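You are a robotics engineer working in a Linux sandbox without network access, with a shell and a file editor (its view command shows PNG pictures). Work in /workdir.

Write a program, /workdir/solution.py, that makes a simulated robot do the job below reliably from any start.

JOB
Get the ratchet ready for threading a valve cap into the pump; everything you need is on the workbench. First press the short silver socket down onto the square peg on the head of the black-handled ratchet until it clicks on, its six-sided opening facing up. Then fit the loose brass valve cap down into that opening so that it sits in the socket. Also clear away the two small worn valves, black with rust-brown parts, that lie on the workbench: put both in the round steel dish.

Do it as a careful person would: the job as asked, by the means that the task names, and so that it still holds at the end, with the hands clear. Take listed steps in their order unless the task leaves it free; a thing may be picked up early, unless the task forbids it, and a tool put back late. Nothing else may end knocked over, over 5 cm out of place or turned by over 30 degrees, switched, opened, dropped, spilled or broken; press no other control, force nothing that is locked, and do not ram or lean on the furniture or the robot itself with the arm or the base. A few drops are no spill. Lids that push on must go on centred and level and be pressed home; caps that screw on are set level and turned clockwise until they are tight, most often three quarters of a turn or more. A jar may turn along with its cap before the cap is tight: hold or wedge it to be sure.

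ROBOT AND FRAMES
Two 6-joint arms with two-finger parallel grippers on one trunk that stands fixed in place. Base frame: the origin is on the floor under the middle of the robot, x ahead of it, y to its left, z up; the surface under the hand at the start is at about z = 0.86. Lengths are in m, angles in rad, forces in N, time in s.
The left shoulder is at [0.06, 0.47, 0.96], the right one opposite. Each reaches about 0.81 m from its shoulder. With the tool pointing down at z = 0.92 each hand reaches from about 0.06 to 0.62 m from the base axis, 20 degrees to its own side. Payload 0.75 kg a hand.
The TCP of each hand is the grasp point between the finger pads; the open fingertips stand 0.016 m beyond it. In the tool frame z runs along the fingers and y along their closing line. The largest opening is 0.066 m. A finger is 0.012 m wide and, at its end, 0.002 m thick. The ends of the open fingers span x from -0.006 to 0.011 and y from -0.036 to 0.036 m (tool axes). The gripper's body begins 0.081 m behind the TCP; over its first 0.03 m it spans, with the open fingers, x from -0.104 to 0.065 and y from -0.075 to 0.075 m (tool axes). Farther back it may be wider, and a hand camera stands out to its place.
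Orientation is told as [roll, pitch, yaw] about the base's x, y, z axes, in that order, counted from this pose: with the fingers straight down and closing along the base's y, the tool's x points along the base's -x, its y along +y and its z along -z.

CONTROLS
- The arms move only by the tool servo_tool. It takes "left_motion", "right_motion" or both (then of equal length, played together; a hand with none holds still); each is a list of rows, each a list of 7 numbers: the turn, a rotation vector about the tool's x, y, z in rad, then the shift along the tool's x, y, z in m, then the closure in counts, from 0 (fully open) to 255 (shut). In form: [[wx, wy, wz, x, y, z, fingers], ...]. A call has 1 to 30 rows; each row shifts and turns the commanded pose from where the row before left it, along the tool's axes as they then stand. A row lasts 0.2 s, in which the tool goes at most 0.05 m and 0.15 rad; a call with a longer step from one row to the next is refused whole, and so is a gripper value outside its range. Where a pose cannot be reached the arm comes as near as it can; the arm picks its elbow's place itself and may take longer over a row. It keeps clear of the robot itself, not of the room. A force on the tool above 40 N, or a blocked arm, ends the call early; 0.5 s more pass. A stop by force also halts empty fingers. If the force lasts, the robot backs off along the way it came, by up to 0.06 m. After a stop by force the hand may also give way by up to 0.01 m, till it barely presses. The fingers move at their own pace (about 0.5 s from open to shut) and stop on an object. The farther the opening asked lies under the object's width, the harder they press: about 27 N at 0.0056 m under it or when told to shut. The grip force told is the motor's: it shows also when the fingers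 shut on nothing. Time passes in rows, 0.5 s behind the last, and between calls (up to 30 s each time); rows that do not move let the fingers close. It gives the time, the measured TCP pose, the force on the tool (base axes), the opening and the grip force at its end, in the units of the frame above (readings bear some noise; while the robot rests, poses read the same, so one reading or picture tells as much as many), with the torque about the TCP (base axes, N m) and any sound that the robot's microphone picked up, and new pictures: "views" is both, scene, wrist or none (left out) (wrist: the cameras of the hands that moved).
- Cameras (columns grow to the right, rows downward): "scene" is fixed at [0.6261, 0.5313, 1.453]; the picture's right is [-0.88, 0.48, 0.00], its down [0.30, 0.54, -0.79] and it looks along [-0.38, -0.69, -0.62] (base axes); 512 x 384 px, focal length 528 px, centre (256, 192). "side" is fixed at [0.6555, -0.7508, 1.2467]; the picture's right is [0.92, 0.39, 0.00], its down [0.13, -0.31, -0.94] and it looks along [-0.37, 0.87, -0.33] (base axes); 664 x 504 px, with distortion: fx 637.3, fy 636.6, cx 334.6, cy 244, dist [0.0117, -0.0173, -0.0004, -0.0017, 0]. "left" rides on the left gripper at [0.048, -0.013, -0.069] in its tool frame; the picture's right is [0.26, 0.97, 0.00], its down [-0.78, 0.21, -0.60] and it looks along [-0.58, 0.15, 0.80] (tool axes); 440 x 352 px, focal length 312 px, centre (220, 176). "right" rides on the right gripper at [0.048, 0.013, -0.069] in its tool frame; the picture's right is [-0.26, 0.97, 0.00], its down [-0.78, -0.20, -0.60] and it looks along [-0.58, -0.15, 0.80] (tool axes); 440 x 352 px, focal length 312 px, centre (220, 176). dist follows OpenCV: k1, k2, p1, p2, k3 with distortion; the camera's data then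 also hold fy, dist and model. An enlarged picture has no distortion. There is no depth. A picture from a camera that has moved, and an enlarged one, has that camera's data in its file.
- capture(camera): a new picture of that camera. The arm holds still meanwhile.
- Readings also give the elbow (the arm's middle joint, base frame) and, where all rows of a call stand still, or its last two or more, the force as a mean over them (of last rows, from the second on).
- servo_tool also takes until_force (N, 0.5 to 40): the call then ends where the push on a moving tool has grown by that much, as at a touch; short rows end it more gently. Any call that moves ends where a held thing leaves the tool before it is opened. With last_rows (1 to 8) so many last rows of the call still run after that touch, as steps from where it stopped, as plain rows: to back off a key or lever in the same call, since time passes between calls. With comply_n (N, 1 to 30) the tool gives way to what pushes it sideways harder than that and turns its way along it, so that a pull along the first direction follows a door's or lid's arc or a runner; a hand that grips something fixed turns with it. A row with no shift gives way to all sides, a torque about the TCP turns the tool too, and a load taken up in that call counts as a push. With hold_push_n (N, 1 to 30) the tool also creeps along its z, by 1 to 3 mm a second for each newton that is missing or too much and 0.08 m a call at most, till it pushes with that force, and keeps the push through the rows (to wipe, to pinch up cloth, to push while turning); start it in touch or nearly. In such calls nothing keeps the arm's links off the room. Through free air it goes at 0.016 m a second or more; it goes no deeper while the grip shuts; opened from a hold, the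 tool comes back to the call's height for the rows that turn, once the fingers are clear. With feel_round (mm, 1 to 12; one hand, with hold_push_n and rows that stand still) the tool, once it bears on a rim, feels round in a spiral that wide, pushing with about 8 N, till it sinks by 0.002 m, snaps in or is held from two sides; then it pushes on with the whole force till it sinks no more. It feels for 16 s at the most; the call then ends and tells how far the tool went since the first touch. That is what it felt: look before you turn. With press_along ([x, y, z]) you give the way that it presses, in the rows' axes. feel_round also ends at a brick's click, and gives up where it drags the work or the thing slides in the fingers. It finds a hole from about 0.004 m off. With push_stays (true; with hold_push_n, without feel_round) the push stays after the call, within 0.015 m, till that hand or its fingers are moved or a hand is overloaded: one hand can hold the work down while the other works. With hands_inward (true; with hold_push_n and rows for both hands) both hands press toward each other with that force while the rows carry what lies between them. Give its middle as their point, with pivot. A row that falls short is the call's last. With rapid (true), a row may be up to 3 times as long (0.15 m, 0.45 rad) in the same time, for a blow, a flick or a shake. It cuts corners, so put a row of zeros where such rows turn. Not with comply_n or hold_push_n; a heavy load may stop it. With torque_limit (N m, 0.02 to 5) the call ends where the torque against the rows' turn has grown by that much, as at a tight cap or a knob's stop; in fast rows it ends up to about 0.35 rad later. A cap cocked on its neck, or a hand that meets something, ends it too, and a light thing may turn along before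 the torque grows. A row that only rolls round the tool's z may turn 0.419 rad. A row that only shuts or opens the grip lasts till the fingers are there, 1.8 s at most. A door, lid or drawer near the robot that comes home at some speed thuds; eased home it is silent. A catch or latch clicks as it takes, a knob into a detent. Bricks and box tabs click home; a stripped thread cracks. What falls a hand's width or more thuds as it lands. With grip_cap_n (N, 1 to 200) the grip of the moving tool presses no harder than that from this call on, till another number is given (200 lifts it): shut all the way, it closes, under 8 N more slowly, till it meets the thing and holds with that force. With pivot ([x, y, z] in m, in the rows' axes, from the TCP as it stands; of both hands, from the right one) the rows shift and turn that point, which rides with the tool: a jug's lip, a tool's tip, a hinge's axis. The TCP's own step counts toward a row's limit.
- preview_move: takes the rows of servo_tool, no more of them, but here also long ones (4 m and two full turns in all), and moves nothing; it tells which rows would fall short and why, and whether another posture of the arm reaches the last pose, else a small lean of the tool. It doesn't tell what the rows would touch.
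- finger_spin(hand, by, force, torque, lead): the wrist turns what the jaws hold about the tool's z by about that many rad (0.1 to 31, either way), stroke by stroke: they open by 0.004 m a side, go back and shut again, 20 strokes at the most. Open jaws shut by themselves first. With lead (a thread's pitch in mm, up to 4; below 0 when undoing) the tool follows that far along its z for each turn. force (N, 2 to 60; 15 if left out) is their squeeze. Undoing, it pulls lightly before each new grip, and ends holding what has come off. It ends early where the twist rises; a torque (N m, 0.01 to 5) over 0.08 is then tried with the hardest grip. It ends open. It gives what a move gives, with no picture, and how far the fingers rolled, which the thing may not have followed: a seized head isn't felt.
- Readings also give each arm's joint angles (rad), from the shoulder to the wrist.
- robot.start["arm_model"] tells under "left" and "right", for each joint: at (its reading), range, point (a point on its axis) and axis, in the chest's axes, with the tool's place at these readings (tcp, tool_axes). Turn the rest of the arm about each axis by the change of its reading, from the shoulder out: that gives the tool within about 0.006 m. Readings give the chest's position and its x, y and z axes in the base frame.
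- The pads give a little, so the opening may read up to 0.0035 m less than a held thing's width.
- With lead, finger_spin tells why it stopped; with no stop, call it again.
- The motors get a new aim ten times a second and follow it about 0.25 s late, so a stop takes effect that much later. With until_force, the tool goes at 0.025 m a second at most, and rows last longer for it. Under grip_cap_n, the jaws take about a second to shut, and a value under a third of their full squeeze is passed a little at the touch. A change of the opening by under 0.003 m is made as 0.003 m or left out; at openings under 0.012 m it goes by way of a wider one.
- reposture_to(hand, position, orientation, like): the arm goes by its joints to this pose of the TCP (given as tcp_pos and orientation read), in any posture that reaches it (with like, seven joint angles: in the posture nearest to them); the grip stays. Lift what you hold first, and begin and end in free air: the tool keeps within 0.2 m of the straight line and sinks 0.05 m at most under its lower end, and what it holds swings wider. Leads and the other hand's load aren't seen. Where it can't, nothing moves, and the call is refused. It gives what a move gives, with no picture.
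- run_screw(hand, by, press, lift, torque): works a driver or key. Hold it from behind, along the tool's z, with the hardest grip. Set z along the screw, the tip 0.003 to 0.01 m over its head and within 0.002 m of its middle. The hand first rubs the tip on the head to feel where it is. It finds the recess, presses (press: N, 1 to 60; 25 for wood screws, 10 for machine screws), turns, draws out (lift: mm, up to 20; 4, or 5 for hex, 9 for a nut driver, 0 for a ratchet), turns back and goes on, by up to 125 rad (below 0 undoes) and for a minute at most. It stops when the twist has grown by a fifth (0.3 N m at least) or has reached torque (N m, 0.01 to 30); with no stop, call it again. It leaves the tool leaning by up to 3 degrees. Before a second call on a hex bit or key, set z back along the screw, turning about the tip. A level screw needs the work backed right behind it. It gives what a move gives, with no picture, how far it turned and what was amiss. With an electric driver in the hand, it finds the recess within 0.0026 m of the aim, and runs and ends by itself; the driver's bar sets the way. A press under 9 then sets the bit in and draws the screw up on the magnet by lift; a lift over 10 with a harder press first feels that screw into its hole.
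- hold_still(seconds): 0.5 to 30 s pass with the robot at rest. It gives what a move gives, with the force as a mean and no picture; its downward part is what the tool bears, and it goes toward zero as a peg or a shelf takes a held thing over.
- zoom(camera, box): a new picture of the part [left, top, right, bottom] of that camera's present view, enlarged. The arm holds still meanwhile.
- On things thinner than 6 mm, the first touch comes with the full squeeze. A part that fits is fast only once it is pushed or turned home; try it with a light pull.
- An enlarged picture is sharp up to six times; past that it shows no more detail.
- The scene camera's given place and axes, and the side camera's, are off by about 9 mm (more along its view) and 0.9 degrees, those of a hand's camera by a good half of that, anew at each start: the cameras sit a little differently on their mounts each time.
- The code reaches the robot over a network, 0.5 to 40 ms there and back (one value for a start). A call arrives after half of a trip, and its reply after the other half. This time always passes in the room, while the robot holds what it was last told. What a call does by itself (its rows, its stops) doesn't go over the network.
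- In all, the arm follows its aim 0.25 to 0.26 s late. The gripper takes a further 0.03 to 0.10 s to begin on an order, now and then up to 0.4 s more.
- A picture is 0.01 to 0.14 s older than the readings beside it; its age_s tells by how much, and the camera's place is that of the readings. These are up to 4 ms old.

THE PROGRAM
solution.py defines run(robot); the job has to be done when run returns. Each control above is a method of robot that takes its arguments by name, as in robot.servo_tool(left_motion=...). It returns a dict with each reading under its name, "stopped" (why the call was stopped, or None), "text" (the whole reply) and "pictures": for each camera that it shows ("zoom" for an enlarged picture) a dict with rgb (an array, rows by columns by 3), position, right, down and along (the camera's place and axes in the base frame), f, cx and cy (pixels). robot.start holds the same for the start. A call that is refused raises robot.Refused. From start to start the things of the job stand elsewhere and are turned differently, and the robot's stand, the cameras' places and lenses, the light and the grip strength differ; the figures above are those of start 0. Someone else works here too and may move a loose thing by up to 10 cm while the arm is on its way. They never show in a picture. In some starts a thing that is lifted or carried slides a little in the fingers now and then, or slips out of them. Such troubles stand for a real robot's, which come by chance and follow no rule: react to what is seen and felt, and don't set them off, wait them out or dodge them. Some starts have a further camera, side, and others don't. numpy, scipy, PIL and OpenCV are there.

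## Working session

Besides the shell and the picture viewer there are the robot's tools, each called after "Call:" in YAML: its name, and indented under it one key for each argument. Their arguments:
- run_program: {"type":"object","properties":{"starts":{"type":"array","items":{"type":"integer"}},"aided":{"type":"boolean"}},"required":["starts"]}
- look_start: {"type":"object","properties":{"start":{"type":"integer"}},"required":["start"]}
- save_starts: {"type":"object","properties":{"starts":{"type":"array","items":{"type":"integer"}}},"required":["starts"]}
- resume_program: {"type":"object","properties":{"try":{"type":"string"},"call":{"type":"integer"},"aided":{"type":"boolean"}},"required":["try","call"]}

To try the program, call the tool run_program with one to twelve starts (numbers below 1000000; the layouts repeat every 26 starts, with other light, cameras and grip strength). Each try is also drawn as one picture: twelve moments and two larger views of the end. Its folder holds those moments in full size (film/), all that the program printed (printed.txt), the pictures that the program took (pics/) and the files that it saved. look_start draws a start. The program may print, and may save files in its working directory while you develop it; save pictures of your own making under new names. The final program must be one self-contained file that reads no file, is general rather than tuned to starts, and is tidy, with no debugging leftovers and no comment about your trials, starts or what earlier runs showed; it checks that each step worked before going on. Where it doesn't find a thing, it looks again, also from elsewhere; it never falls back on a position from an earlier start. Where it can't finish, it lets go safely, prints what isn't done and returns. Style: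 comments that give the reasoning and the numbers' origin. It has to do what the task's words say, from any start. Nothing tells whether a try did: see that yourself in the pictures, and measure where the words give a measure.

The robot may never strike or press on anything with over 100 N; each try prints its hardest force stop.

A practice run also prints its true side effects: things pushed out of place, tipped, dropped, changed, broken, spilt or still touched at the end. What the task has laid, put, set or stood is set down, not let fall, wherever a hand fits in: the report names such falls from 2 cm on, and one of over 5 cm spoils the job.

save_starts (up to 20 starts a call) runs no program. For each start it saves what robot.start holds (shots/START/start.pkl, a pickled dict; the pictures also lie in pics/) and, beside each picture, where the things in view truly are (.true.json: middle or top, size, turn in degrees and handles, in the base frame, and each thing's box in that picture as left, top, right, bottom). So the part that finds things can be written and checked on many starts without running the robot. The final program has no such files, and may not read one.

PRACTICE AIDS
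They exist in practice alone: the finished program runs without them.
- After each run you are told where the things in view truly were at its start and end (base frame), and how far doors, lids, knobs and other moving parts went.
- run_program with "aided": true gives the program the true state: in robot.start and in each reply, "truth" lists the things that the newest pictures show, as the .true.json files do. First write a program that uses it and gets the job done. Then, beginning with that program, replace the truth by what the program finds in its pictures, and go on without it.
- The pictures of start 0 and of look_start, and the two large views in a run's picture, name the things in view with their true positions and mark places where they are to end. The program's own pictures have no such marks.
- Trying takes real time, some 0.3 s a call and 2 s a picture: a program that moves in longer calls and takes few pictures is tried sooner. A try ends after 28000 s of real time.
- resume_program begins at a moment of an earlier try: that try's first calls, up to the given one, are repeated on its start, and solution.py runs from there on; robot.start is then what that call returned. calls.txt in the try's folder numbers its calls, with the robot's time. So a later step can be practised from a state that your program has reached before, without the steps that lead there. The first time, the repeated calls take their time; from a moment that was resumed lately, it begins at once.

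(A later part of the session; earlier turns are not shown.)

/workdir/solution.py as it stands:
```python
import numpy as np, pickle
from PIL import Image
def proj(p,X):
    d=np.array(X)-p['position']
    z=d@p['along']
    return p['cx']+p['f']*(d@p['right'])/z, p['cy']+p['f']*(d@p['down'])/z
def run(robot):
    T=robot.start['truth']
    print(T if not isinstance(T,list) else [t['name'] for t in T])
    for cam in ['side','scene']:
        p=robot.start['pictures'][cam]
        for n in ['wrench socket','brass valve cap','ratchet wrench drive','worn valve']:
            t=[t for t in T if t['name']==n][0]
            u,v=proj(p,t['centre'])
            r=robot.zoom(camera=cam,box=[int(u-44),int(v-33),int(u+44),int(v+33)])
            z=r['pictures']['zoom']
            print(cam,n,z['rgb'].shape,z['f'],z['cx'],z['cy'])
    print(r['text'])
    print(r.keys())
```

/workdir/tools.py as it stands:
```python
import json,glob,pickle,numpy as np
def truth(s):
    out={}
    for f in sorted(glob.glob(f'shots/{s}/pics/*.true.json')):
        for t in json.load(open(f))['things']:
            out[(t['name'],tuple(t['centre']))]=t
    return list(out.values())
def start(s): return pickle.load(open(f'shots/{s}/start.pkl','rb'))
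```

Call:
run_program:
  starts: [0]
  aided: true

```text
start 0: the program ran to its end; ended at 0 s after 8 calls; force stops 0; side effects: none; picture: runs/004_start0/film.png
truly, at the start (base frame, m): ratchet wrench drive middle [0.36, 0.042, 0.887], turned to -0.0 degrees (shut 0.0, open 360.0); brass valve cap middle [0.516, 0.066, 0.873], turned -172.0 degrees; wrench socket middle [0.417, 0.13, 0.876], turned -42.0 degrees; worn valve middle [0.41, -0.048, 0.869], turned 50.0 degrees; steel parts dish middle [0.414, -0.218, 0.881], turned -31.0 degrees; worn valve middle [0.412, 0.04, 0.869], turned -33.0 degrees; ratchet wrench middle [0.36, 0.153, 0.874], turned -90.0 degrees; ratchet wrench reversing dial middle [0.36, 0.042, 0.863], turned to -0.0 degrees (shut 0.0, open 40.0); coupler sleeve middle [0.618, 0.218, 1.209], slid to -0.0 (shut 0.0, open 0.005); wheel middle [0.593, -0.084, 0.962], turned to -0.0 degrees (shut 0.0, open 360.0); off button middle [0.616, -0.112, 1.194], slid to -0.0 (shut 0.0, open 0.004); on button middle [0.616, -0.112, 1.214], slid to -0.0 (shut 0.0, open 0.004); flat screwdriver middle [0.552, 0.467, 0.87], turned 1.0 degrees; pressure knob middle [0.689, 0.218, 1.279], turned to 0.0 degrees (shut 0.0, open 330.0); warning tag middle [0.689, -0.256, 1.099], turned to -0.0 degrees (shut 0.0, open 80.0)
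truly, at the end (base frame, m): ratchet wrench drive middle [0.36, 0.042, 0.887], turned to -0.0 degrees (shut 0.0, open 360.0); brass valve cap middle [0.516, 0.066, 0.873], turned -172.0 degrees; wrench socket middle [0.417, 0.13, 0.876], turned -42.0 degrees; worn valve middle [0.41, -0.048, 0.869], turned 50.0 degrees; steel parts dish middle [0.414, -0.218, 0.881], turned -31.0 degrees; worn valve middle [0.412, 0.04, 0.869], turned -33.0 degrees; ratchet wrench middle [0.36, 0.153, 0.874], turned -90.0 degrees; ratchet wrench reversing dial middle [0.36, 0.042, 0.863], turned to -0.0 degrees (shut 0.0, open 40.0); coupler sleeve middle [0.618, 0.218, 1.209], slid to -0.0 (shut 0.0, open 0.005); wheel middle [0.593, -0.084, 0.962], turned to -0.0 degrees (shut 0.0, open 360.0); off button middle [0.616, -0.112, 1.194], slid to -0.0 (shut 0.0, open 0.004); on button middle [0.616, -0.112, 1.214], slid to -0.0 (shut 0.0, open 0.004); flat screwdriver middle [0.552, 0.467, 0.87], turned 1.0 degrees; pressure knob middle [0.689, 0.218, 1.279], turned to 0.0 degrees (shut 0.0, open 330.0); warning tag middle [0.689, -0.256, 1.099], turned to -0.0 degrees (shut 0.0, open 80.0)
truly, parts that move: ratchet wrench drive turns from 0 (shut) to 360 (open) degrees: -0 at the start, -0 to -0 on the way, -0 at the end; ratchet wrench reversing dial turns from 0 (shut) to 40 (open) degrees: -0 at the start, -0 to -0 on the way, -0 at the end; coupler sleeve slides from 0 (shut) to 5 (open) mm: -0 at the start, -0 to -0 on the way, -0 at the end; wheel turns from 0 (shut) to 360 (open) degrees: -0 at the start, -0 to -0 on the way, -0 at the end; off button slides from 0 (shut) to 4 (open) mm: -0 at the start, -0 to -0 on the way, -0 at the end; on button slides from 0 (shut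) to 4 (open) mm: -0 at the start, -0 to -0 on the way, -0 at the end; pressure knob turns from 0 (shut) to 330 (open) degrees: 0 at the start, 0 to 0 on the way, 0 at the end; warning tag turns from 0 (shut) to 80 (open) degrees: -0 at the start, -0 to -0 on the way, -0 at the end
['ratchet wrench drive', 'brass valve cap', 'wrench socket', 'worn valve', 'steel parts dish', 'worn valve', 'ratchet wrench', 'ratchet wrench reversing dial', 'coupler sleeve', 'wheel', 'off button', 'on button', 'flat screwdriver', 'pressure knob', 'warning tag']
side wrench socket (504, 664, 3) 4803.9 -259.7 10.4
side brass valve cap (504, 664, 3) 4803.9 -681.7 -208.5
side ratchet wrench drive (504, 664, 3) 4803.9 155.4 -57.3
side worn valve (504, 664, 3) 4808.4 72.0 -382.4
scene wrench socket (384, 512, 3) 3069.2 302.5 -558.5
scene brass valve cap (384, 512, 3) 3069.2 802.9 -541.1
scene ratchet wrench drive (384, 512, 3) 3069.2 267.6 -203.6
scene worn valve (384, 512, 3) 3069.2 587.6 -104.7
5.82 times; it has an f, cx and cy of its own
dict_keys(['stopped', 'text', '5.82 times; it has an f, cx and cy of its own', 'truth', 'pictures'])
```

```bash
cd /workdir; cat >> tools.py <<'E'
from PIL import Image, ImageDraw
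def montage(files,out,cols=4,size=(440,352),labels=None):
    rows=(len(files)+cols-1)//cols
    W=Image.new('RGB',(size[0]*cols,size[1]*rows))
    for i,f in enumerate(files):
        im=(Image.open(f) if isinstance(f,str) else Image.fromarray(f)).convert('RGB').resize(size,Image.LANCZOS)
        ImageDraw.Draw(im).text((3,3),labels[i] if labels else (f.split('/')[-1] if isinstance(f,str) else str(i)),fill=(255,255,0))
        W.paste(im,(size[0]*(i%cols),size[1]*(i//cols)))
    W.save(out)
E
python3 -c "
from tools import *
montage(sorted(glob.glob('runs/004_start0/pics/*zoom.png')),'m.png',size=(480,360))"
```

```text
(no output)
```

View /workdir/m.png

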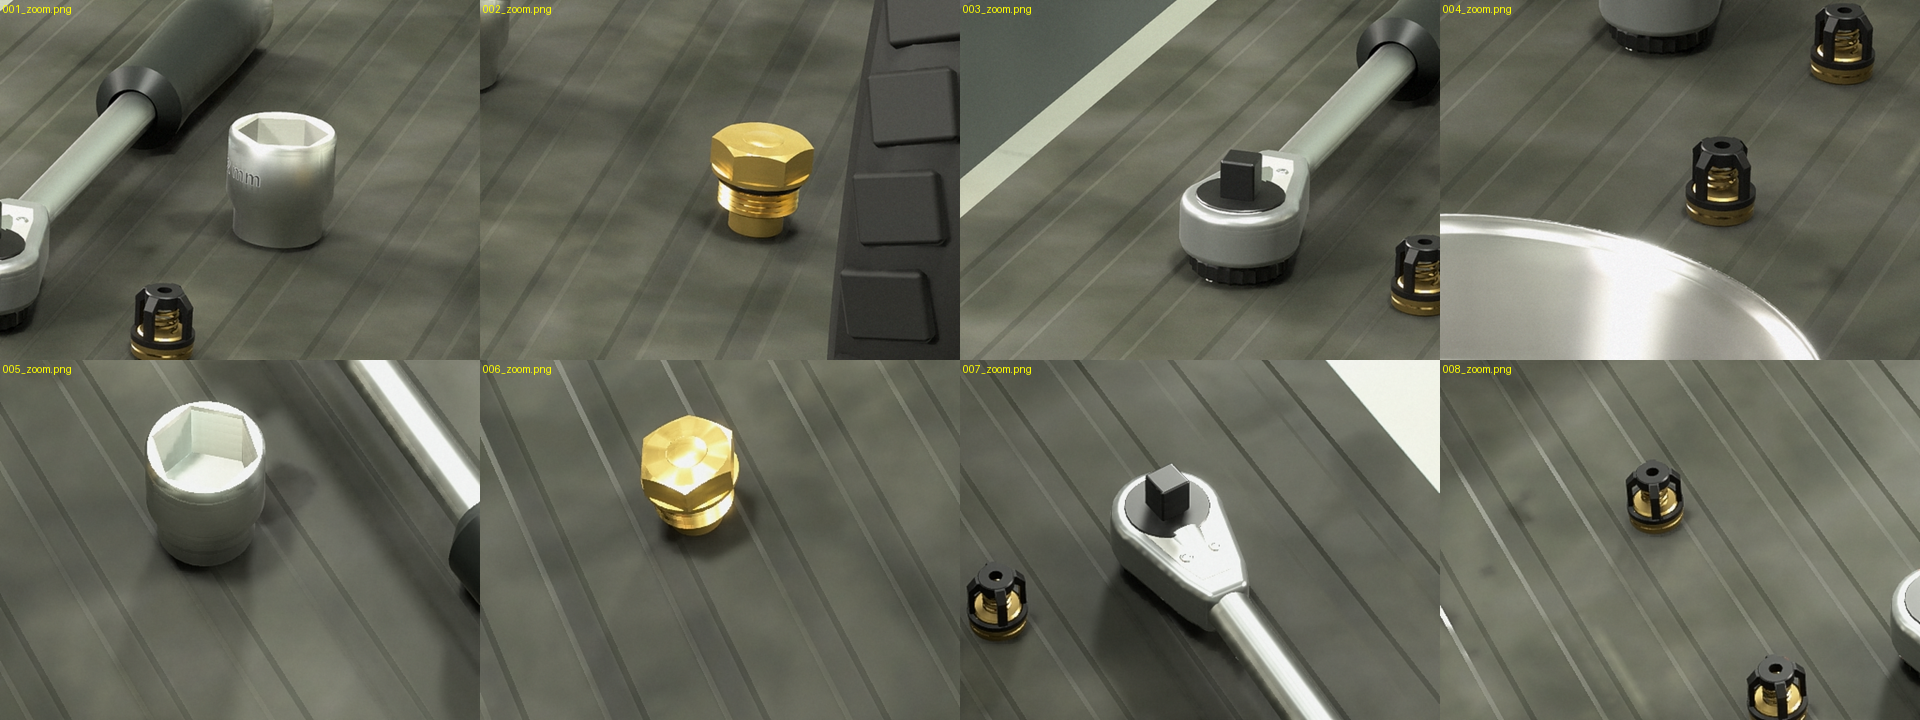

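```bash
cd /workdir; cat > lib0.py <<'E'
import numpy as np, pickle
from scipy.spatial.transform import Rotation as Rot
R0=np.diag([-1.,1,-1])
def rot_of(rpy): return Rot.from_euler('xyz',rpy).as_matrix()@R0
def rpy_of(R): return Rot.from_matrix(R@R0).as_euler('xyz')
def proj(p,X):
    d=np.array(X)-p['position']
    z=d@p['along']
    return p['cx']+p['f']*(d@p['right'])/z, p['cy']+p['f']*(d@p['down'])/z
def tool_rot(yaw,lean=0.0):
    # yaw: direction in which -x_tool points; lean>0: fingers point forward
    return Rot.from_euler('z',yaw).as_matrix()@Rot.from_euler('y',-lean).as_matrix()@R0
SH={'left':np.array([0.06,0.47,0.96]),'right':np.array([0.06,-0.47,0.96])}
class Arm:
    def __init__(s,robot,name):
        s.robot=robot;s.name=name;s.grip=0;s.log=[]
        s.take(robot.start);s.cp=s.p.copy();s.cR=s.R.copy()
    def take(s,r):
        s.r=r
        s.p=np.array(r[s.name+'_tcp_pos']);s.R=rot_of(r[s.name+'_orientation'])
        s.F=np.array(r[s.name+'_contact_force']);s.open=r[s.name+'_opening']
    def rows(s,p,R,step=0.03,astep=0.12):
        rv=Rot.from_matrix(s.cR.T@R).as_rotvec()
        n=int(max(1,np.ceil(np.linalg.norm(p-s.cp)/step),np.ceil(np.linalg.norm(rv)/astep)))
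        rows=[];Rk=s.cR.copy()
        for k in range(n):
            rows.append([*map(float,rv/n),*map(float,Rk.T@(p-s.cp)/n),s.grip])
            Rk=Rk@Rot.from_rotvec(rv/n).as_matrix()
        return rows
    def move(s,p,R=None,step=0.03,still=0,**kw):
        p=np.array(p,float);R=s.cR if R is None else R
        rows=s.rows(p,R,step)+[[0,0,0,0,0,0,s.grip]]*still
        r=s.robot.servo_tool(**{s.name+'_motion':rows},**kw)
        s.cp=p;s.cR=R;s.take(r)
        print(s.name,'t',r['clock'],'cmd',p.round(4),'err mm',((s.p-p)*1e3).round(1),'deg',np.degrees(Rot.from_matrix(s.R@R.T).as_rotvec()).round(1),'F',s.F,'open',s.open,r['stopped'])
        return r
E
cat > mk.sh <<'E'
#!/bin/bash
cat "$@" > solution.py
E
chmod +x mk.sh
cat > e1.py <<'E'
def run(robot):
    T=robot.start['truth']
    P={t['name']:np.array(t['centre']) for t in T}
    L=Arm(robot,'left');Rr=Arm(robot,'right')
    log=[]
    def snap(a,tag):
        r=robot.capture(camera=a.name);log.append((tag,a.p,a.R,a.r[a.name+'_joint angles'],r['pictures'][a.name],r['truth']))
    Rr.move([0.25,-0.3,1.09])
    for k in range(2): L.move(L.cp)
    print(L.r['text'])
    p=L.cp.copy()
    for d in [[0.001,0,0]]*5+[[-0.001,0,0]]*5+[[0,0,-0.001]]*4+[[0,0,0.001]]*4:
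        p=p+d; L.move(p)
    snap(L,'start')
    s=P['wrench socket']
    yaw=np.arctan2(*(s-SH['left'])[1::-1])
    for tag,pp,R in [('a',s+[0,0,0.1],tool_rot(yaw)),('b',s+[0,0,0.05],tool_rot(yaw)),('c',s+[0.03,-0.03,0.07],tool_rot(yaw)),('d',s+[0,0,0.07],tool_rot(yaw,0.35)),('e',s+[0,0,0.07],tool_rot(yaw,-0.35))]:
        L.move(pp,R); L.move(pp,R); snap(L,tag)
        u,v=proj(log[-1][4],s)
        b=np.array([u-80,v-64,u+80,v+64]); b[::2]+=max(0,-b[0])-max(0,b[2]-440); b[1::2]+=max(0,-b[1])-max(0,b[3]-352)
        robot.zoom(camera='left',box=[int(x) for x in b])
    print(robot.preview_move(left_motion=[[0,0,0,-0.2,-0.2,0,0]])['text'])
    pickle.dump(log,open('log.pkl','wb'))
E
./mk.sh lib0.py e1.py
```

```text
(no output)
```

Call:
run_program:
  starts: [0]
  aided: true

```text
start 0: the program ran to its end; ended at 26 s after 43 calls; force stops 0; side effects: none; picture: runs/005_start0/film.png
truly, at the start (base frame, m): ratchet wrench drive middle [0.36, 0.042, 0.887], turned to -0.0 degrees (shut 0.0, open 360.0); brass valve cap middle [0.516, 0.066, 0.873], turned -172.0 degrees; wrench socket middle [0.417, 0.13, 0.876], turned -42.0 degrees; worn valve middle [0.41, -0.048, 0.869], turned 50.0 degrees; steel parts dish middle [0.414, -0.218, 0.881], turned -31.0 degrees; worn valve middle [0.412, 0.04, 0.869], turned -33.0 degrees; ratchet wrench middle [0.36, 0.153, 0.874], turned -90.0 degrees; ratchet wrench reversing dial middle [0.36, 0.042, 0.863], turned to -0.0 degrees (shut 0.0, open 40.0); coupler sleeve middle [0.618, 0.218, 1.209], slid to -0.0 (shut 0.0, open 0.005); wheel middle [0.593, -0.084, 0.962], turned to -0.0 degrees (shut 0.0, open 360.0); off button middle [0.616, -0.112, 1.194], slid to -0.0 (shut 0.0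, open 0.004); on button middle [0.616, -0.112, 1.214], slid to -0.0 (shut 0.0, open 0.004); flat screwdriver middle [0.552, 0.467, 0.87], turned 1.0 degrees; pressure knob middle [0.689, 0.218, 1.279], turned to 0.0 degrees (shut 0.0, open 330.0); warning tag middle [0.689, -0.256, 1.099], turned to -0.0 degrees (shut 0.0, open 80.0)
truly, at the end (base frame, m): ratchet wrench drive middle [0.36, 0.042, 0.887], turned to -0.0 degrees (shut 0.0, open 360.0); brass valve cap middle [0.516, 0.066, 0.873], turned -172.0 degrees; wrench socket middle [0.475, 0.076, 0.876], turned -42.0 degrees; worn valve middle [0.41, -0.048, 0.869], turned 50.0 degrees; steel parts dish middle [0.414, -0.218, 0.881], turned -31.0 degrees; worn valve middle [0.412, 0.04, 0.869], turned -33.0 degrees; ratchet wrench middle [0.36, 0.153, 0.874], turned -90.0 degrees; ratchet wrench reversing dial middle [0.36, 0.042, 0.863], turned to -0.0 degrees (shut 0.0, open 40.0); wheel middle [0.593, -0.084, 0.962], turned to -0.0 degrees (shut 0.0, open 360.0); coupler sleeve middle [0.618, 0.218, 1.209], slid to -0.0 (shut 0.0, open 0.005); flat screwdriver middle [0.552, 0.467, 0.87], turned 1.0 degrees; off button middle [0.616, -0.112, 1.194], slid to -0.0 (shut 0.0, open 0.004); on button middle [0.616, -0.112, 1.214], slid to -0.0 (shut 0.0, open 0.004); torque setting grip middle [0.449, 0.559, 0.874], turned to 0.0 degrees (shut 0.0, open 300.0); pressure knob middle [0.689, 0.218, 1.279], turned to 0.0 degrees (shut 0.0, open 330.0); warning tag middle [0.689, -0.256, 1.099], turned to -0.0 degrees (shut 0.0, open 80.0)
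truly, parts that move: ratchet wrench drive turns from 0 (shut) to 360 (open) degrees: -0 at the start, -0 to -0 on the way, -0 at the end; ratchet wrench reversing dial turns from 0 (shut) to 40 (open) degrees: -0 at the start, -0 to -0 on the way, -0 at the end; coupler sleeve slides from 0 (shut) to 5 (open) mm: -0 at the start, -0 to -0 on the way, -0 at the end; wheel turns from 0 (shut) to 360 (open) degrees: -0 at the start, -0 to -0 on the way, -0 at the end; off button slides from 0 (shut) to 4 (open) mm: -0 at the start, -0 to -0 on the way, -0 at the end; on button slides from 0 (shut) to 4 (open) mm: -0 at the start, -0 to -0 on the way, -0 at the end; pressure knob turns from 0 (shut) to 330 (open) degrees: 0 at the start, 0 to 0 on the way, 0 at the end; warning tag turns from 0 (shut) to 80 (open) degrees: -0 at the start, -0 to -0 on the way, -0 at the end
6 1.0885] err mm [1. 1. 1.] deg [-0.2 -0.1  0. ] F [ 5.5 -5.2  6.7] open 0.0659 None
left t 10.5 cmd [0.305  0.1796 1.0885] err mm [1.3 0.2 0.8] deg [-0.2  0.   0. ] F [ 3.5 -2.5  3.3] open 0.0659 None
left t 11.2 cmd [0.305  0.1796 1.0875] err mm [0.8 0.6 0.5] deg [0.  0.1 0. ] F [ 5.6 -6.5  6. ] open 0.0659 None
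left t 11.9 cmd [0.305  0.1796 1.0865] err mm [0.7 0.3 1. ] deg [-0.1  0.   0. ] F [ 5.6 -5.   7.1] open 0.0659 None
left t 12.6 cmd [0.305  0.1796 1.0855] err mm [0.8 0.1 1.2] deg [-0.1  0.   0. ] F [ 4.6 -5.5  6.9] open 0.0659 None
left t 13.3 cmd [0.305  0.1796 1.0845] err mm [1.  0.2 1.5] deg [-0.1  0.   0. ] F [ 4.1 -5.8  7.2] open 0.0659 None
left t 14.0 cmd [0.305  0.1796 1.0855] err mm [0.8 0.1 0.4] deg [-0.1  0.   0. ] F [ 2.3 -3.4  3.1] open 0.0659 None
left t 14.8 cmd [0.305  0.1796 1.0865] err mm [ 0.8  0.1 -0.6] deg [-0.1  0.1  0. ] F [ 0.6 -0.5  0.2] open 0.0659 None
left t 15.5 cmd [0.305  0.1796 1.0875] err mm [ 0.6  0.3 -1.6] deg [0.  0.1 0. ] F [-1.3  3.1 -3.9] open 0.0659 None
left t 16.2 cmd [0.305  0.1796 1.0885] err mm [ 0.   0.5 -2.6] deg [ 0.1  0.2 -0. ] F [-2.7  4.3 -7. ] open 0.0659 None
left t 18.1 cmd [0.417 0.13  0.976] err mm [-3.   2.7  2. ] deg [-0.1  0.3  0.4] F [-14.1  11.7  -3.5] open 0.0659 None
left t 18.8 cmd [0.417 0.13  0.976] err mm [-2.1  2.3  1.7] deg [-0.1  0.3  0. ] F [-14.3  11.9  -3.3] open 0.0659 None
left t 19.7 cmd [0.417 0.13  0.926] err mm [ 1.2 -1.   6.4] deg [-0.6 -0.2 -0. ] F [ 1.6 -2.   4.9] open 0.0659 None
left t 20.4 cmd [0.417 0.13  0.926] err mm [ 1.  -0.3  4.5] deg [-0.6 -0.2 -0. ] F [ 2.3 -2.2  4.6] open 0.0659 None
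left t 21.4 cmd [0.447 0.1   0.946] err mm [-1.5  2.2  1.5] deg [-0.4  0.   0. ] F [-14.9  16.2  -4.2] open 0.0659 None
left t 22.1 cmd [0.447 0.1   0.946] err mm [-0.8  1.2  2.1] deg [-0.4  0.   0. ] F [-17.3  17.7  -4.6] open 0.0659 None
left t 23.2 cmd [0.417 0.13  0.946] err mm [ -0.9  -0.5 -11.1] deg [1.2 1.4 0.1] F [ 12.2 -11.3   0.1] open 0.0659 None
left t 23.9 cmd [0.417 0.13  0.946] err mm [ -1.    0.  -11.7] deg [1.  1.2 0.1] F [ 13.7 -12.7  -0.5] open 0.0659 None
left t 25.7 cmd [0.417 0.13  0.946] err mm [-0.3 -0.1  1.8] deg [-0.5 -0.1 -0.1] F [-18.3  17.4  -4.3] open 0.0659 None
left t 26.4 cmd [0.417 0.13  0.946] err mm [-0.1 -0.1  2.3] deg [-0.4 -0.1 -0. ] F [-21.1  21.   -5.3] open 0.0659 None
left hand would fall short: row 1 (row 1: joint 5 at its end (1 is at the shoulder); short by 0.251 m and 0.0 rad; no clear posture reaches the last pose from here)
```

```bash
cd /workdir; head -36 runs/005_start0/printed.txt | cut -c1-170; python3 -c "
from tools import *
montage(sorted(glob.glob('runs/005_start0/pics/0[0-9][1-9]*.png')+glob.glob('runs/005_start0/pics/010*.png'))[:12],'m.png')"; ls runs/005_start0/pics | tr '\n' ' '
```

```text
right t 2.0 cmd [ 0.25 -0.3   1.09] err mm [ 2.   2.1 -2.2] deg [0.3 0.1 0.1] F [9.  8.6 6.7] open 0.0659 None
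left t 2.7 cmd [0.305  0.1796 1.0885] err mm [-0.1  0.   0. ] deg [0.  0.1 0. ] F [ 0.8 -2.1  0.7] open 0.0659 None
left t 3.4 cmd [0.305  0.1796 1.0885] err mm [-0.1  0.   0. ] deg [0.  0.1 0. ] F [ 0.2 -0.6  0.4] open 0.0659 None
clock: 3.4
left_tcp_pos: [0.3049, 0.1796, 1.0885]
left_orientation: [0.009, 0.009, -0.002]
left_contact_force: [0.2, -0.6, 0.4]
left_mean force: [0.26, -0.63, -0.06]
left_ft_torque: [0.02, -0.04, -0.01]
left_opening: 0.0659
left_grip_force: 0.1
left_joint angles: [0.869, 0.082, 0.0, 1.375, 0.002, 1.696, 0.867]
left_elbow: [0.114, 0.4059, 1.2539]
right_tcp_pos: [0.2518, -0.2991, 1.0869]
right_orientation: [-0.007, 0.009, 0.0]
right_contact_force: [8.6, 8.3, 5.2]
right_mean force: [8.7, 9.37, 5.84]
right_ft_torque: [0.07, -0.27, -0.02]
right_opening: 0.0659
right_grip_force: 0.0
right_joint angles: [0.728, -0.326, 0.0, 1.819, 0.0, 1.662, 0.726]
right_elbow: [0.0302, -0.4968, 1.2629]
left joints allow a turn about the tool's z of: [3.84, -2.094]
chest position: [0.0, 0.0, 0.9601]
chest axes: [[1.0, 0.0, 0.0], [0.0, 1.0, 0.0], [0.0, 0.0, 1.0]]
left t 4.1 cmd [0.306  0.1796 1.0885] err mm [-1.1  0.   0. ] deg [0.  0.1 0. ] F [-3.8  3.3 -4. ] open 0.0659 None
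left t 4.8 cmd [0.307  0.1796 1.0885] err mm [-1.6  0.4  0.1] deg [-0.1  0.   0.1] F [-5.4  5.5 -6.7] open 0.0659 None
left t 5.5 cmd [0.308  0.1796 1.0885] err mm [-2.1  0.9  0.3] deg [-0.1  0.   0.1] F [-3.2  2.5 -2.6] open 0.0659 None
left t 6.2 cmd [0.309  0.1796 1.0885] err mm [-2.3  1.5  0.4] deg [-0.1  0.   0.1] F [-8.5  8.4 -7.4] open 0.0659 None
left t 6.9 cmd [0.31   0.1796 1.0885] err mm [-1.7  1.8  1.6] deg [-0.3 -0.1  0.1] F [-9.5 10.8 -8.6] open 0.0659 None
left t 7.6 cmd [0.309  0.1796 1.0885] err mm [-0.6  1.7  1.8] deg [-0.3 -0.2  0.1] F [-7.2 10.5 -7.1] open 0.0659 None
left t 8.3 cmd [0.308  0.1796 1.0885] err mm [0.4 1.7 1.9] deg [-0.3 -0.2  0.1] F [-4.8  5.2 -3.4] open 0.0659 None
left t 9.1 cmd [0.307  0.1796 1.0885] err mm [0.6 0.8 1.9] deg [-0.3 -0.2  0. ] F [-1.3  1.9 -0.3] open 0.0659 None
left t 9.8 cmd [0.306  0.1796 1.0885] err mm [1. 1. 1.] deg [-0.2 -0.1  0. ] F [ 5.5 -5.2  6.7] open 0.0659 None
left t 10.5 cmd [0.305  0.1796 1.0885] err mm [1.3 0.2 0.8] deg [-0.2  0.   0. ] F [ 3.5 -2.5  3.3] open 0.0659 None
left t 11.2 cmd [0.305  0.1796 1.0875] err mm [0.8 0.6 0.5] deg [0.  0.1 0. ] F [ 5.6 -6.5  6. ] open 0.0659 None
000_left.json 000_left.png 000_right.json 000_right.png 000_scene.json 000_scene.png 000_side.json 000_side.png 024_left.json 024_left.png 028_left.json 028_left.png 029_zoom.json 029_zoom.png 032_left.json 032_left.png 033_zoom.json 033_zoom.png 036_left.json 036_left.png 037_zoom.json 037_zoom.png 041_left.json 041_left.png 042_zoom.json 042_zoom.png 045_left.json 045_left.png 046_zoom.json 046_zoom.png 
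```

View /workdir/m.png

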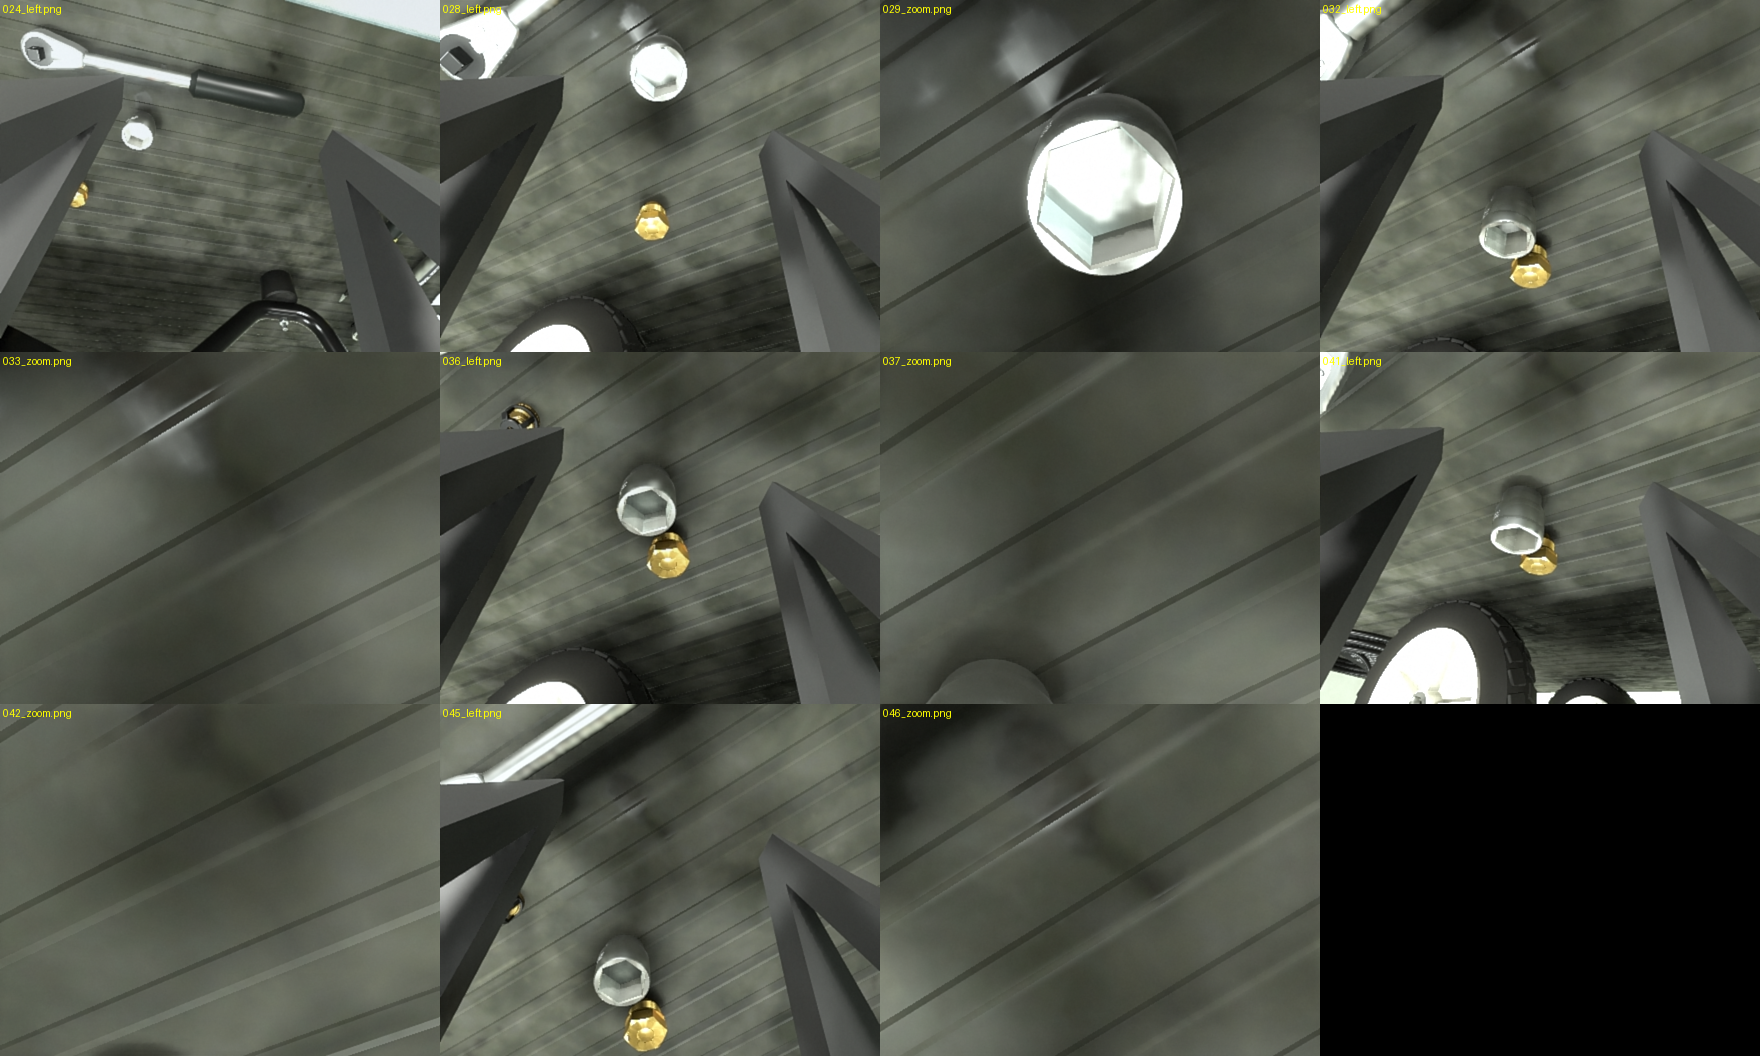

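```bash
cd /workdir; cat > an1.py <<'E'
from tools import *
from lib0 import *
import cv2
log=pickle.load(open('runs/005_start0/log.pkl','rb'))
print(log[1][5][:3])
ims=[]
for tag,p,R,q,pic,T in log:
    im=cv2.resize(pic['rgb'],None,fx=1.5,fy=1.5)
    for t in T:
        if t['name'] in('wrench socket','brass valve cap','ratchet wrench drive','worn valve'):
            c=np.array(t['centre']);h=t.get('size',[0,0,0.01])[2]/2
            a=np.array(proj(pic,c+[0,0,h]))*1.5;b=np.array(proj(pic,c-[0,0,h]))*1.5
            cv2.line(im,tuple(a.astype(int)),tuple(b.astype(int)),(255,0,0),1);cv2.circle(im,tuple(a.astype(int)),3,(255,0,0))
    for sy in(-1,1):
        for x in(-0.006,0.006):
            a=np.array(proj(pic,p+R@[x,sy*0.033,0.016]))*1.5;cv2.circle(im,tuple(a.astype(int)),2,(0,255,0),-1)
    ims.append(im)
montage(ims,'m.png',cols=3,size=(660,528))
E
python3 an1.py
```

```text
[{'name': 'ratchet wrench drive', 'centre': [0.36, 0.042, 0.887], 'moves': 'turns', 'axis': [0.0, 0.0, 1.0], 'pivot': [0.36, 0.042, 0.882], 'now': -0.0, 'shut_open': [0.0, 360.0]}, {'name': 'brass valve cap', 'centre': [0.516, 0.066, 0.873], 'size': [0.025, 0.022, 0.025], 'yaw': -172.0, 'tilt': 0, 'foot_top_z': [0.86, 0.885]}, {'name': 'wrench socket', 'centre': [0.417, 0.13, 0.876], 'size': [0.032, 0.029, 0.032], 'yaw': -42.0, 'tilt': 0, 'foot_top_z': [0.86, 0.892]}]
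```

View /workdir/m.png

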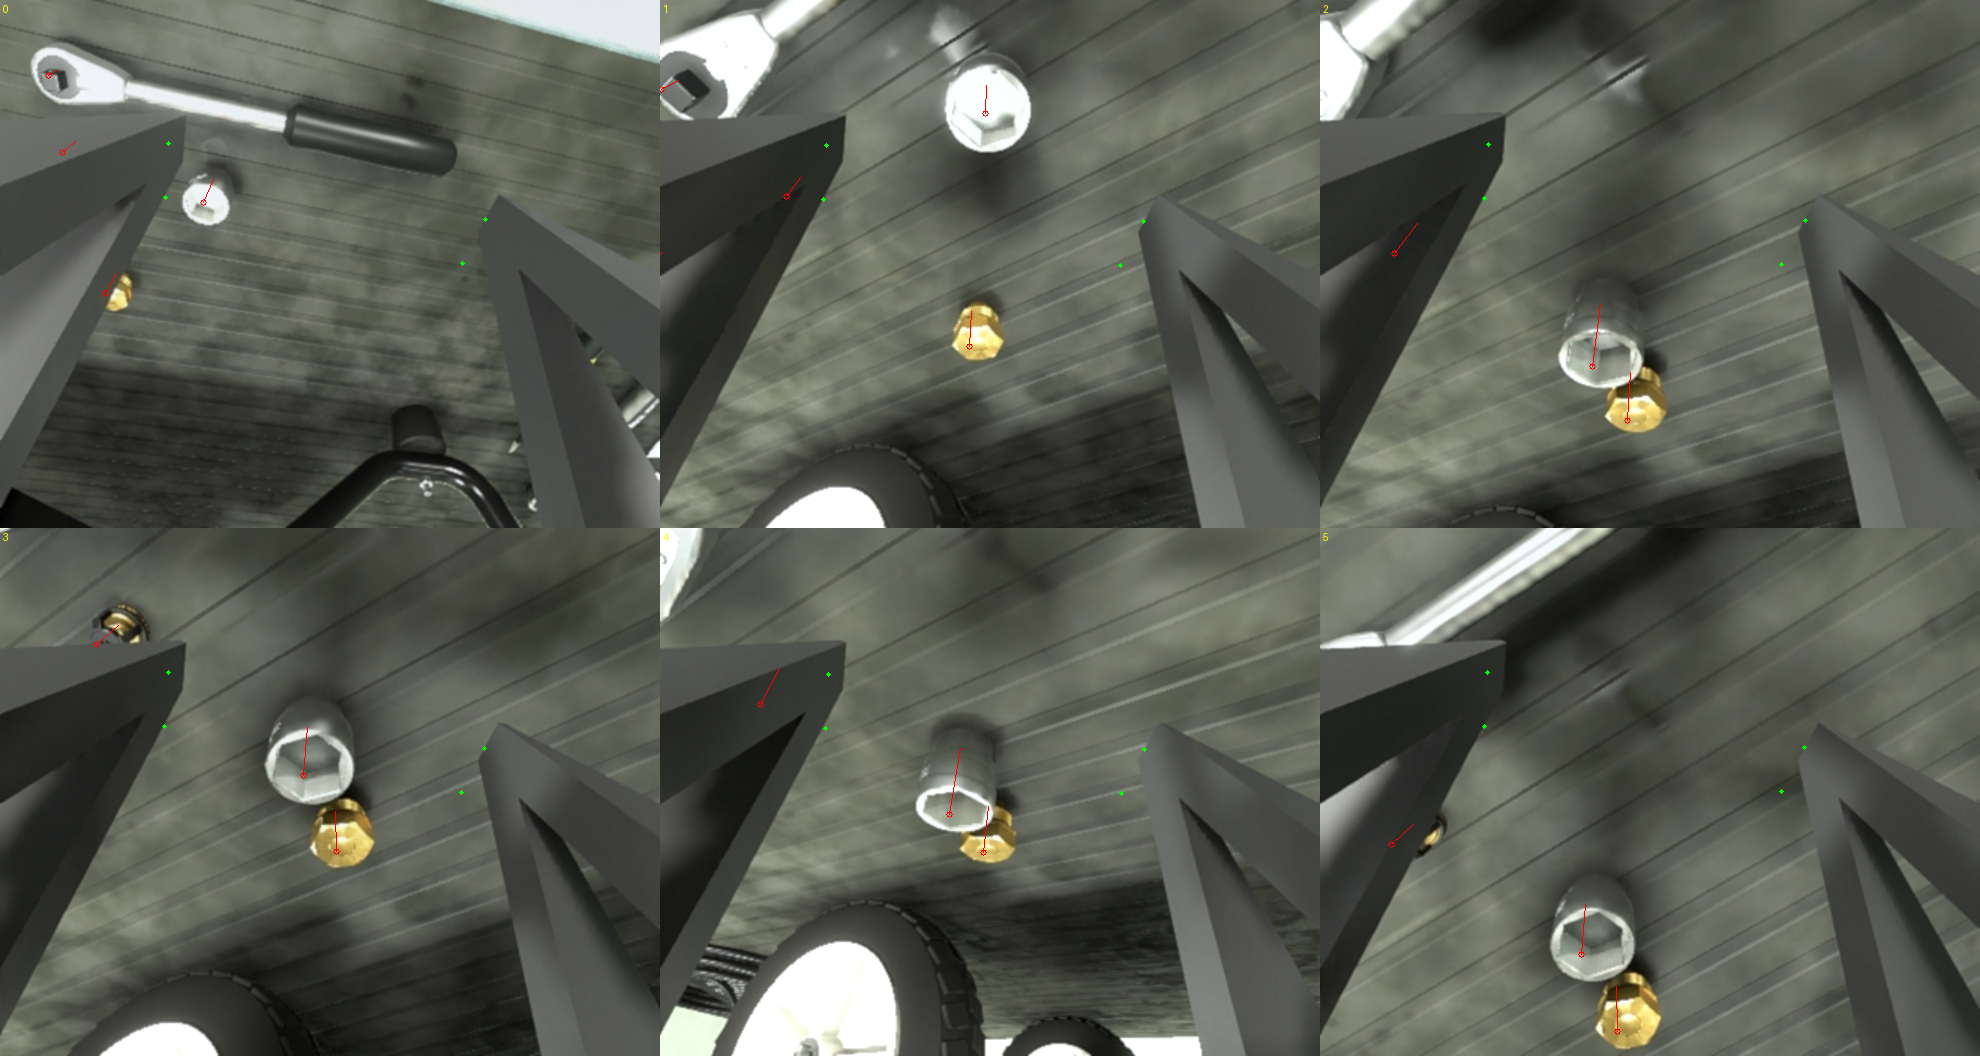

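```bash
cd /workdir; cat >> lib0.py <<'E'
    def settle(s,p,R=None,tol=0.0005,n=6,step=0.03):
        p=np.array(p,float);R=s.cR if R is None else R
        off=getattr(s,'off',np.zeros(3))
        s.move(p+off,R,step=step,still=1)
        for k in range(n):
            e=p-s.p
            if np.linalg.norm(e)<tol:break
            s.move(s.cp+0.8*e,R,still=1)
        s.off=s.cp-p
        print('  settled',k,((s.p-p)*1e3).round(1))
    def fingers(s,w,**kw):
        s.grip=float(np.clip(255*(1-w/0.066),0,255))
        r=s.robot.servo_tool(**{s.name+'_motion':[[0,0,0,0,0,0,s.grip]]},**kw);s.take(r)
        print('  fingers',w,s.open,r[s.name+'_grip_force'],r['stopped']);return r
def find(r,name):
    l=[t for t in r['truth'] if t['name']==name]
    return l[0] if l else None
def brief(t): return None if t is None else (t['centre'],t.get('yaw'),t.get('tilt'),t.get('now'))
def zoom_at(robot,cam,pic,X,half):
    u,v=proj(pic,X);H,W=pic['rgb'].shape[:2];hv=half*H/W
    b=np.array([u-half,v-hv,u+half,v+hv]); b[::2]+=max(0,-b[0])-max(0,b[2]-W); b[1::2]+=max(0,-b[1])-max(0,b[3]-H)
    return robot.zoom(camera=cam,box=[int(x) for x in b])
def short(r,name):
    return ' | '.join(l for l in r['text'].split('\n') if not l.startswith(('left_','right_','chest','left j','right j')))
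E
cat > e2.py <<'E'
def run(robot):
    L=Arm(robot,'left');Rr=Arm(robot,'right')
    side=robot.start['pictures']['side']
    Rr.move([0.2,-0.42,1.09])
    t=find(robot.start,'wrench socket');s=np.array(t['centre'])
    rad=np.arctan2(*(s-SH['left'])[1::-1])
    # closing axis across flats: body y axis + k*60
    yaw=np.radians(t['yaw']);yaw=rad+(yaw-rad+np.pi/6)%(np.pi/3)-np.pi/6
    print('yaw',np.degrees([rad,yaw]))
    L.settle(s+[0,0,0.06],tool_rot(yaw))
    r=robot.capture(camera='left');t=find(r,'wrench socket');print(brief(t))
    s=np.array(t['centre'])
    L.settle(s+[0,0,0.05]);L.settle(s+[0,0,0.014])
    r=robot.capture(camera='left');zoom_at(robot,'side',side,s,55)
    L.fingers(0)
    r=robot.capture(camera='left');print(brief(find(r,'wrench socket')));zoom_at(robot,'left',r['pictures']['left'],s,110);zoom_at(robot,'side',side,s,55)
    L.settle(s+[0,0,0.07])
    r=robot.capture(camera='left');t=find(r,'wrench socket');print(brief(t),L.p)
    peg=np.array(find(robot.start,'ratchet wrench drive')['centre'])
    rad=np.arctan2(*(peg-SH['left'])[1::-1])
    y2=yaw-np.radians(t['yaw']); y2=rad+(y2-rad+np.pi/4)%(np.pi/2)-np.pi/4
    print('yaw',np.degrees([rad,y2]))
    goal=peg+[0,0,0.005+0.016+0.03]
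    L.settle(goal+[0,0,0.014],tool_rot(y2))
    for h in (0.03,0.004,0.004):
        r=robot.capture(camera='left');t=find(r,'wrench socket');print(brief(t),L.p)
        L.settle(L.p+peg+[0,0,0.005+0.016+h]-t['centre'])
    r=robot.capture(camera='left');t=find(r,'wrench socket');print(brief(t),L.p);zoom_at(robot,'side',side,peg+[0,0,.015],55)
    r=L.move(L.cp-[0,0,0.016],step=0.002,until_force=6);print(short(r,'left'))
    r=robot.capture(camera='left');t=find(r,'wrench socket');print(brief(t),L.p);zoom_at(robot,'side',side,peg+[0,0,.015],55)
    r=robot.servo_tool(left_motion=[[0,0,0,0,0,0,255]]*10,hold_push_n=20,feel_round=4);L.take(r);print(short(r,'left'),L.p,L.F)
    r=robot.capture(camera='left');t=find(r,'wrench socket');print(brief(t),L.p);zoom_at(robot,'side',side,peg+[0,0,.015],55)
E
./mk.sh lib0.py e2.py
```

```text
(no output)
```

Call:
run_program:
  starts: [18]
  aided: true

```text
start 18: the program ran to its end; ended at 69 s after 71 calls; force stops 0; side effects: socket tipped; picture: runs/006_start18/film.png
truly, at the start (base frame, m): ratchet wrench drive middle [0.31, 0.042, 0.887], turned to -0.0 degrees (shut 0.0, open 360.0); brass valve cap middle [0.472, 0.064, 0.873], turned 81.0 degrees; wrench socket middle [0.46, 0.183, 0.876], turned -49.0 degrees; worn valve middle [0.419, 0.04, 0.869], turned -172.0 degrees; steel parts dish middle [0.365, -0.173, 0.881], turned 127.0 degrees; worn valve middle [0.361, -0.005, 0.869], turned -57.0 degrees; ratchet wrench middle [0.31, 0.153, 0.874], turned -90.0 degrees; ratchet wrench reversing dial middle [0.31, 0.042, 0.863], turned to -0.0 degrees (shut 0.0, open 40.0); coupler sleeve middle [0.568, 0.218, 1.209], slid to -0.0 (shut 0.0, open 0.005); wheel middle [0.543, -0.084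, 0.962], turned to -0.0 degrees (shut 0.0, open 360.0); off button middle [0.566, -0.112, 1.194], slid to -0.0 (shut 0.0, open 0.004); on button middle [0.566, -0.112, 1.214], slid to -0.0 (shut 0.0, open 0.004); relief valve middle [0.63, 0.061, 1.144], turned 0.0 degrees; brass blanking plug middle [0.635, 0.083, 1.208], turned 0.0 degrees; pressure knob middle [0.639, 0.218, 1.279], turned to 0.0 degrees (shut 0.0, open 330.0); flat screwdriver middle [0.502, 0.467, 0.87], turned 1.0 degrees
truly, at the end (base frame, m): ratchet wrench drive middle [0.31, 0.042, 0.887], turned to -0.0 degrees (shut 0.0, open 360.0); brass valve cap middle [0.472, 0.064, 0.873], turned 81.0 degrees; wrench socket middle [0.489, 0.202, 0.874], turned -39.0 degrees; worn valve middle [0.419, 0.04, 0.869], turned -172.0 degrees; steel parts dish middle [0.365, -0.173, 0.881], turned 127.0 degrees; worn valve middle [0.361, -0.005, 0.869], turned -57.0 degrees; ratchet wrench reversing dial middle [0.31, 0.042, 0.863], turned to -0.0 degrees (shut 0.0, open 40.0); ratchet wrench middle [0.31, 0.153, 0.874], turned -90.0 degrees; wheel middle [0.543, -0.084, 0.962], turned to -0.0 degrees (shut 0.0, open 360.0)
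truly, parts that move: ratchet wrench drive turns from 0 (shut) to 360 (open) degrees: -0 at the start, -0 to -0 on the way, -0 at the end; ratchet wrench reversing dial turns from 0 (shut) to 40 (open) degrees: -0 at the start, -0 to -0 on the way, -0 at the end; coupler sleeve slides from 0 (shut) to 5 (open) mm: -0 at the start, -0 to -0 on the way, -0 at the end; wheel turns from 0 (shut) to 360 (open) degrees: -0 at the start, -0 to -0 on the way, -0 at the end; off button slides from 0 (shut) to 4 (open) mm: -0 at the start, -0 to -0 on the way, -0 at the end; on button slides from 0 (shut) to 4 (open) mm: -0 at the start, -0 to -0 on the way, -0 at the end; pressure knob turns from 0 (shut) to 330 (open) degrees: 0 at the start, 0 to 0 on the way, 0 at the end
51.8] deg [ 1.2  0.7 -0.1] F [-0.3  4.3  1.3] open 0.0 None
left t 45.2 cmd [-0.3789 -0.5825  1.174 ] err mm [ 547.5  507.7 -182.3] deg [ 1.2  0.7 -0.1] F [0.5 3.9 3.4] open 0.0 None
left t 45.9 cmd [-0.5191 -0.7099  1.2044] err mm [ 686.   634.7 -212.5] deg [ 1.2  0.7 -0.1] F [-0.4  3.1  2.4] open 0.0 None
left t 46.7 cmd [-0.6579 -0.8371  1.2348] err mm [ 823.5  761.7 -243.1] deg [ 1.1  0.7 -0.1] F [-0.3  3.5  2.7] open 0.0 None
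left t 47.4 cmd [-0.7956 -0.964   1.2652] err mm [ 960.2  888.3 -273.4] deg [1.1 0.7 0. ] F [-0.7  3.7  2.7] open 0.0 None
left t 48.2 cmd [-0.9326 -1.0907  1.2956] err mm [1095.6 1014.7 -304. ] deg [1.1 0.7 0. ] F [0.8 3.3 2.8] open 0.0 None
left t 48.9 cmd [-1.0683 -1.2172  1.3262] err mm [1228.8 1140.5 -334.4] deg [1.  0.6 0. ] F [-0.7  2.6  3.5] open 0.0 None
  settled 5 [167.1 157.4 -38. ]
([0.489, 0.202, 0.874], -39.0, 90, None) [ 0.1605 -0.0767  0.9918]
left t 49.9 cmd [-1.0802 -1.2198  1.3262] err mm [1228.5 1141.  -334.6] deg [ 1.   0.6 -0.1] F [-0.2  3.2  2.5] open 0.0 None
left t 50.7 cmd [-1.2136 -1.3461  1.3568] err mm [1360.9 1267.1 -365.3] deg [1.  0.6 0. ] F [0.6 2.  2.7] open 0.0 None
left t 51.4 cmd [-1.3463 -1.4723  1.3874] err mm [1491.9 1393.  -395.9] deg [1.  0.6 0. ] F [-0.5  1.9  2.6] open 0.0 None
left t 52.2 cmd [-1.4775 -1.5982  1.418 ] err mm [1621.7 1518.5 -426.4] deg [1.  0.6 0. ] F [0.7 2.  2.7] open 0.0 None
left t 52.9 cmd [-1.6077 -1.7238  1.4486] err mm [1750.1 1643.5 -457.2] deg [0.9 0.7 0. ] F [0.2 3.2 3.5] open 0.0 None
left t 53.7 cmd [-1.7364 -1.8489  1.4793] err mm [1876.9 1768.4 -488. ] deg [ 0.9  0.6 -0.1] F [0.2 2.  3.9] open 0.0 None
left t 54.4 cmd [-1.8636 -1.9739  1.5101] err mm [2001.2 1892.3 -518.9] deg [ 0.8  0.6 -0.1] F [0.6 2.5 2.1] open 0.0 None
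  settled 5 [156.1 155.1 -38.6]
([0.489, 0.202, 0.874], -39.0, 90, None) [ 0.1376 -0.0816  0.9912]
left t 56.2 cmd [-1.8636 -1.9739  1.4941] err mm [2001.1 1891.2 -525.1] deg [2.4 0.8 0. ] F [-0.8  9.5 -8.5] open 0.0 stopped in row 6 (left hand): the force on the tool changed by as much as was asked; the commanded pose now lies on the row's line, as far along as the tool got
clock: 56.2 | stopped in row 6 (left hand): the force on the tool changed by as much as was asked; the commanded pose now lies on the row's line, as far along as the tool got
([0.489, 0.202, 0.874], -39.0, 90, None) [ 0.1375 -0.0827  0.969 ]
clock: 68.8 [ 0.1356 -0.08    0.8895] [  3.6 -21.9   0.1]
([0.489, 0.202, 0.874], -39.0, 90, None) [ 0.1356 -0.08    0.8895]
```

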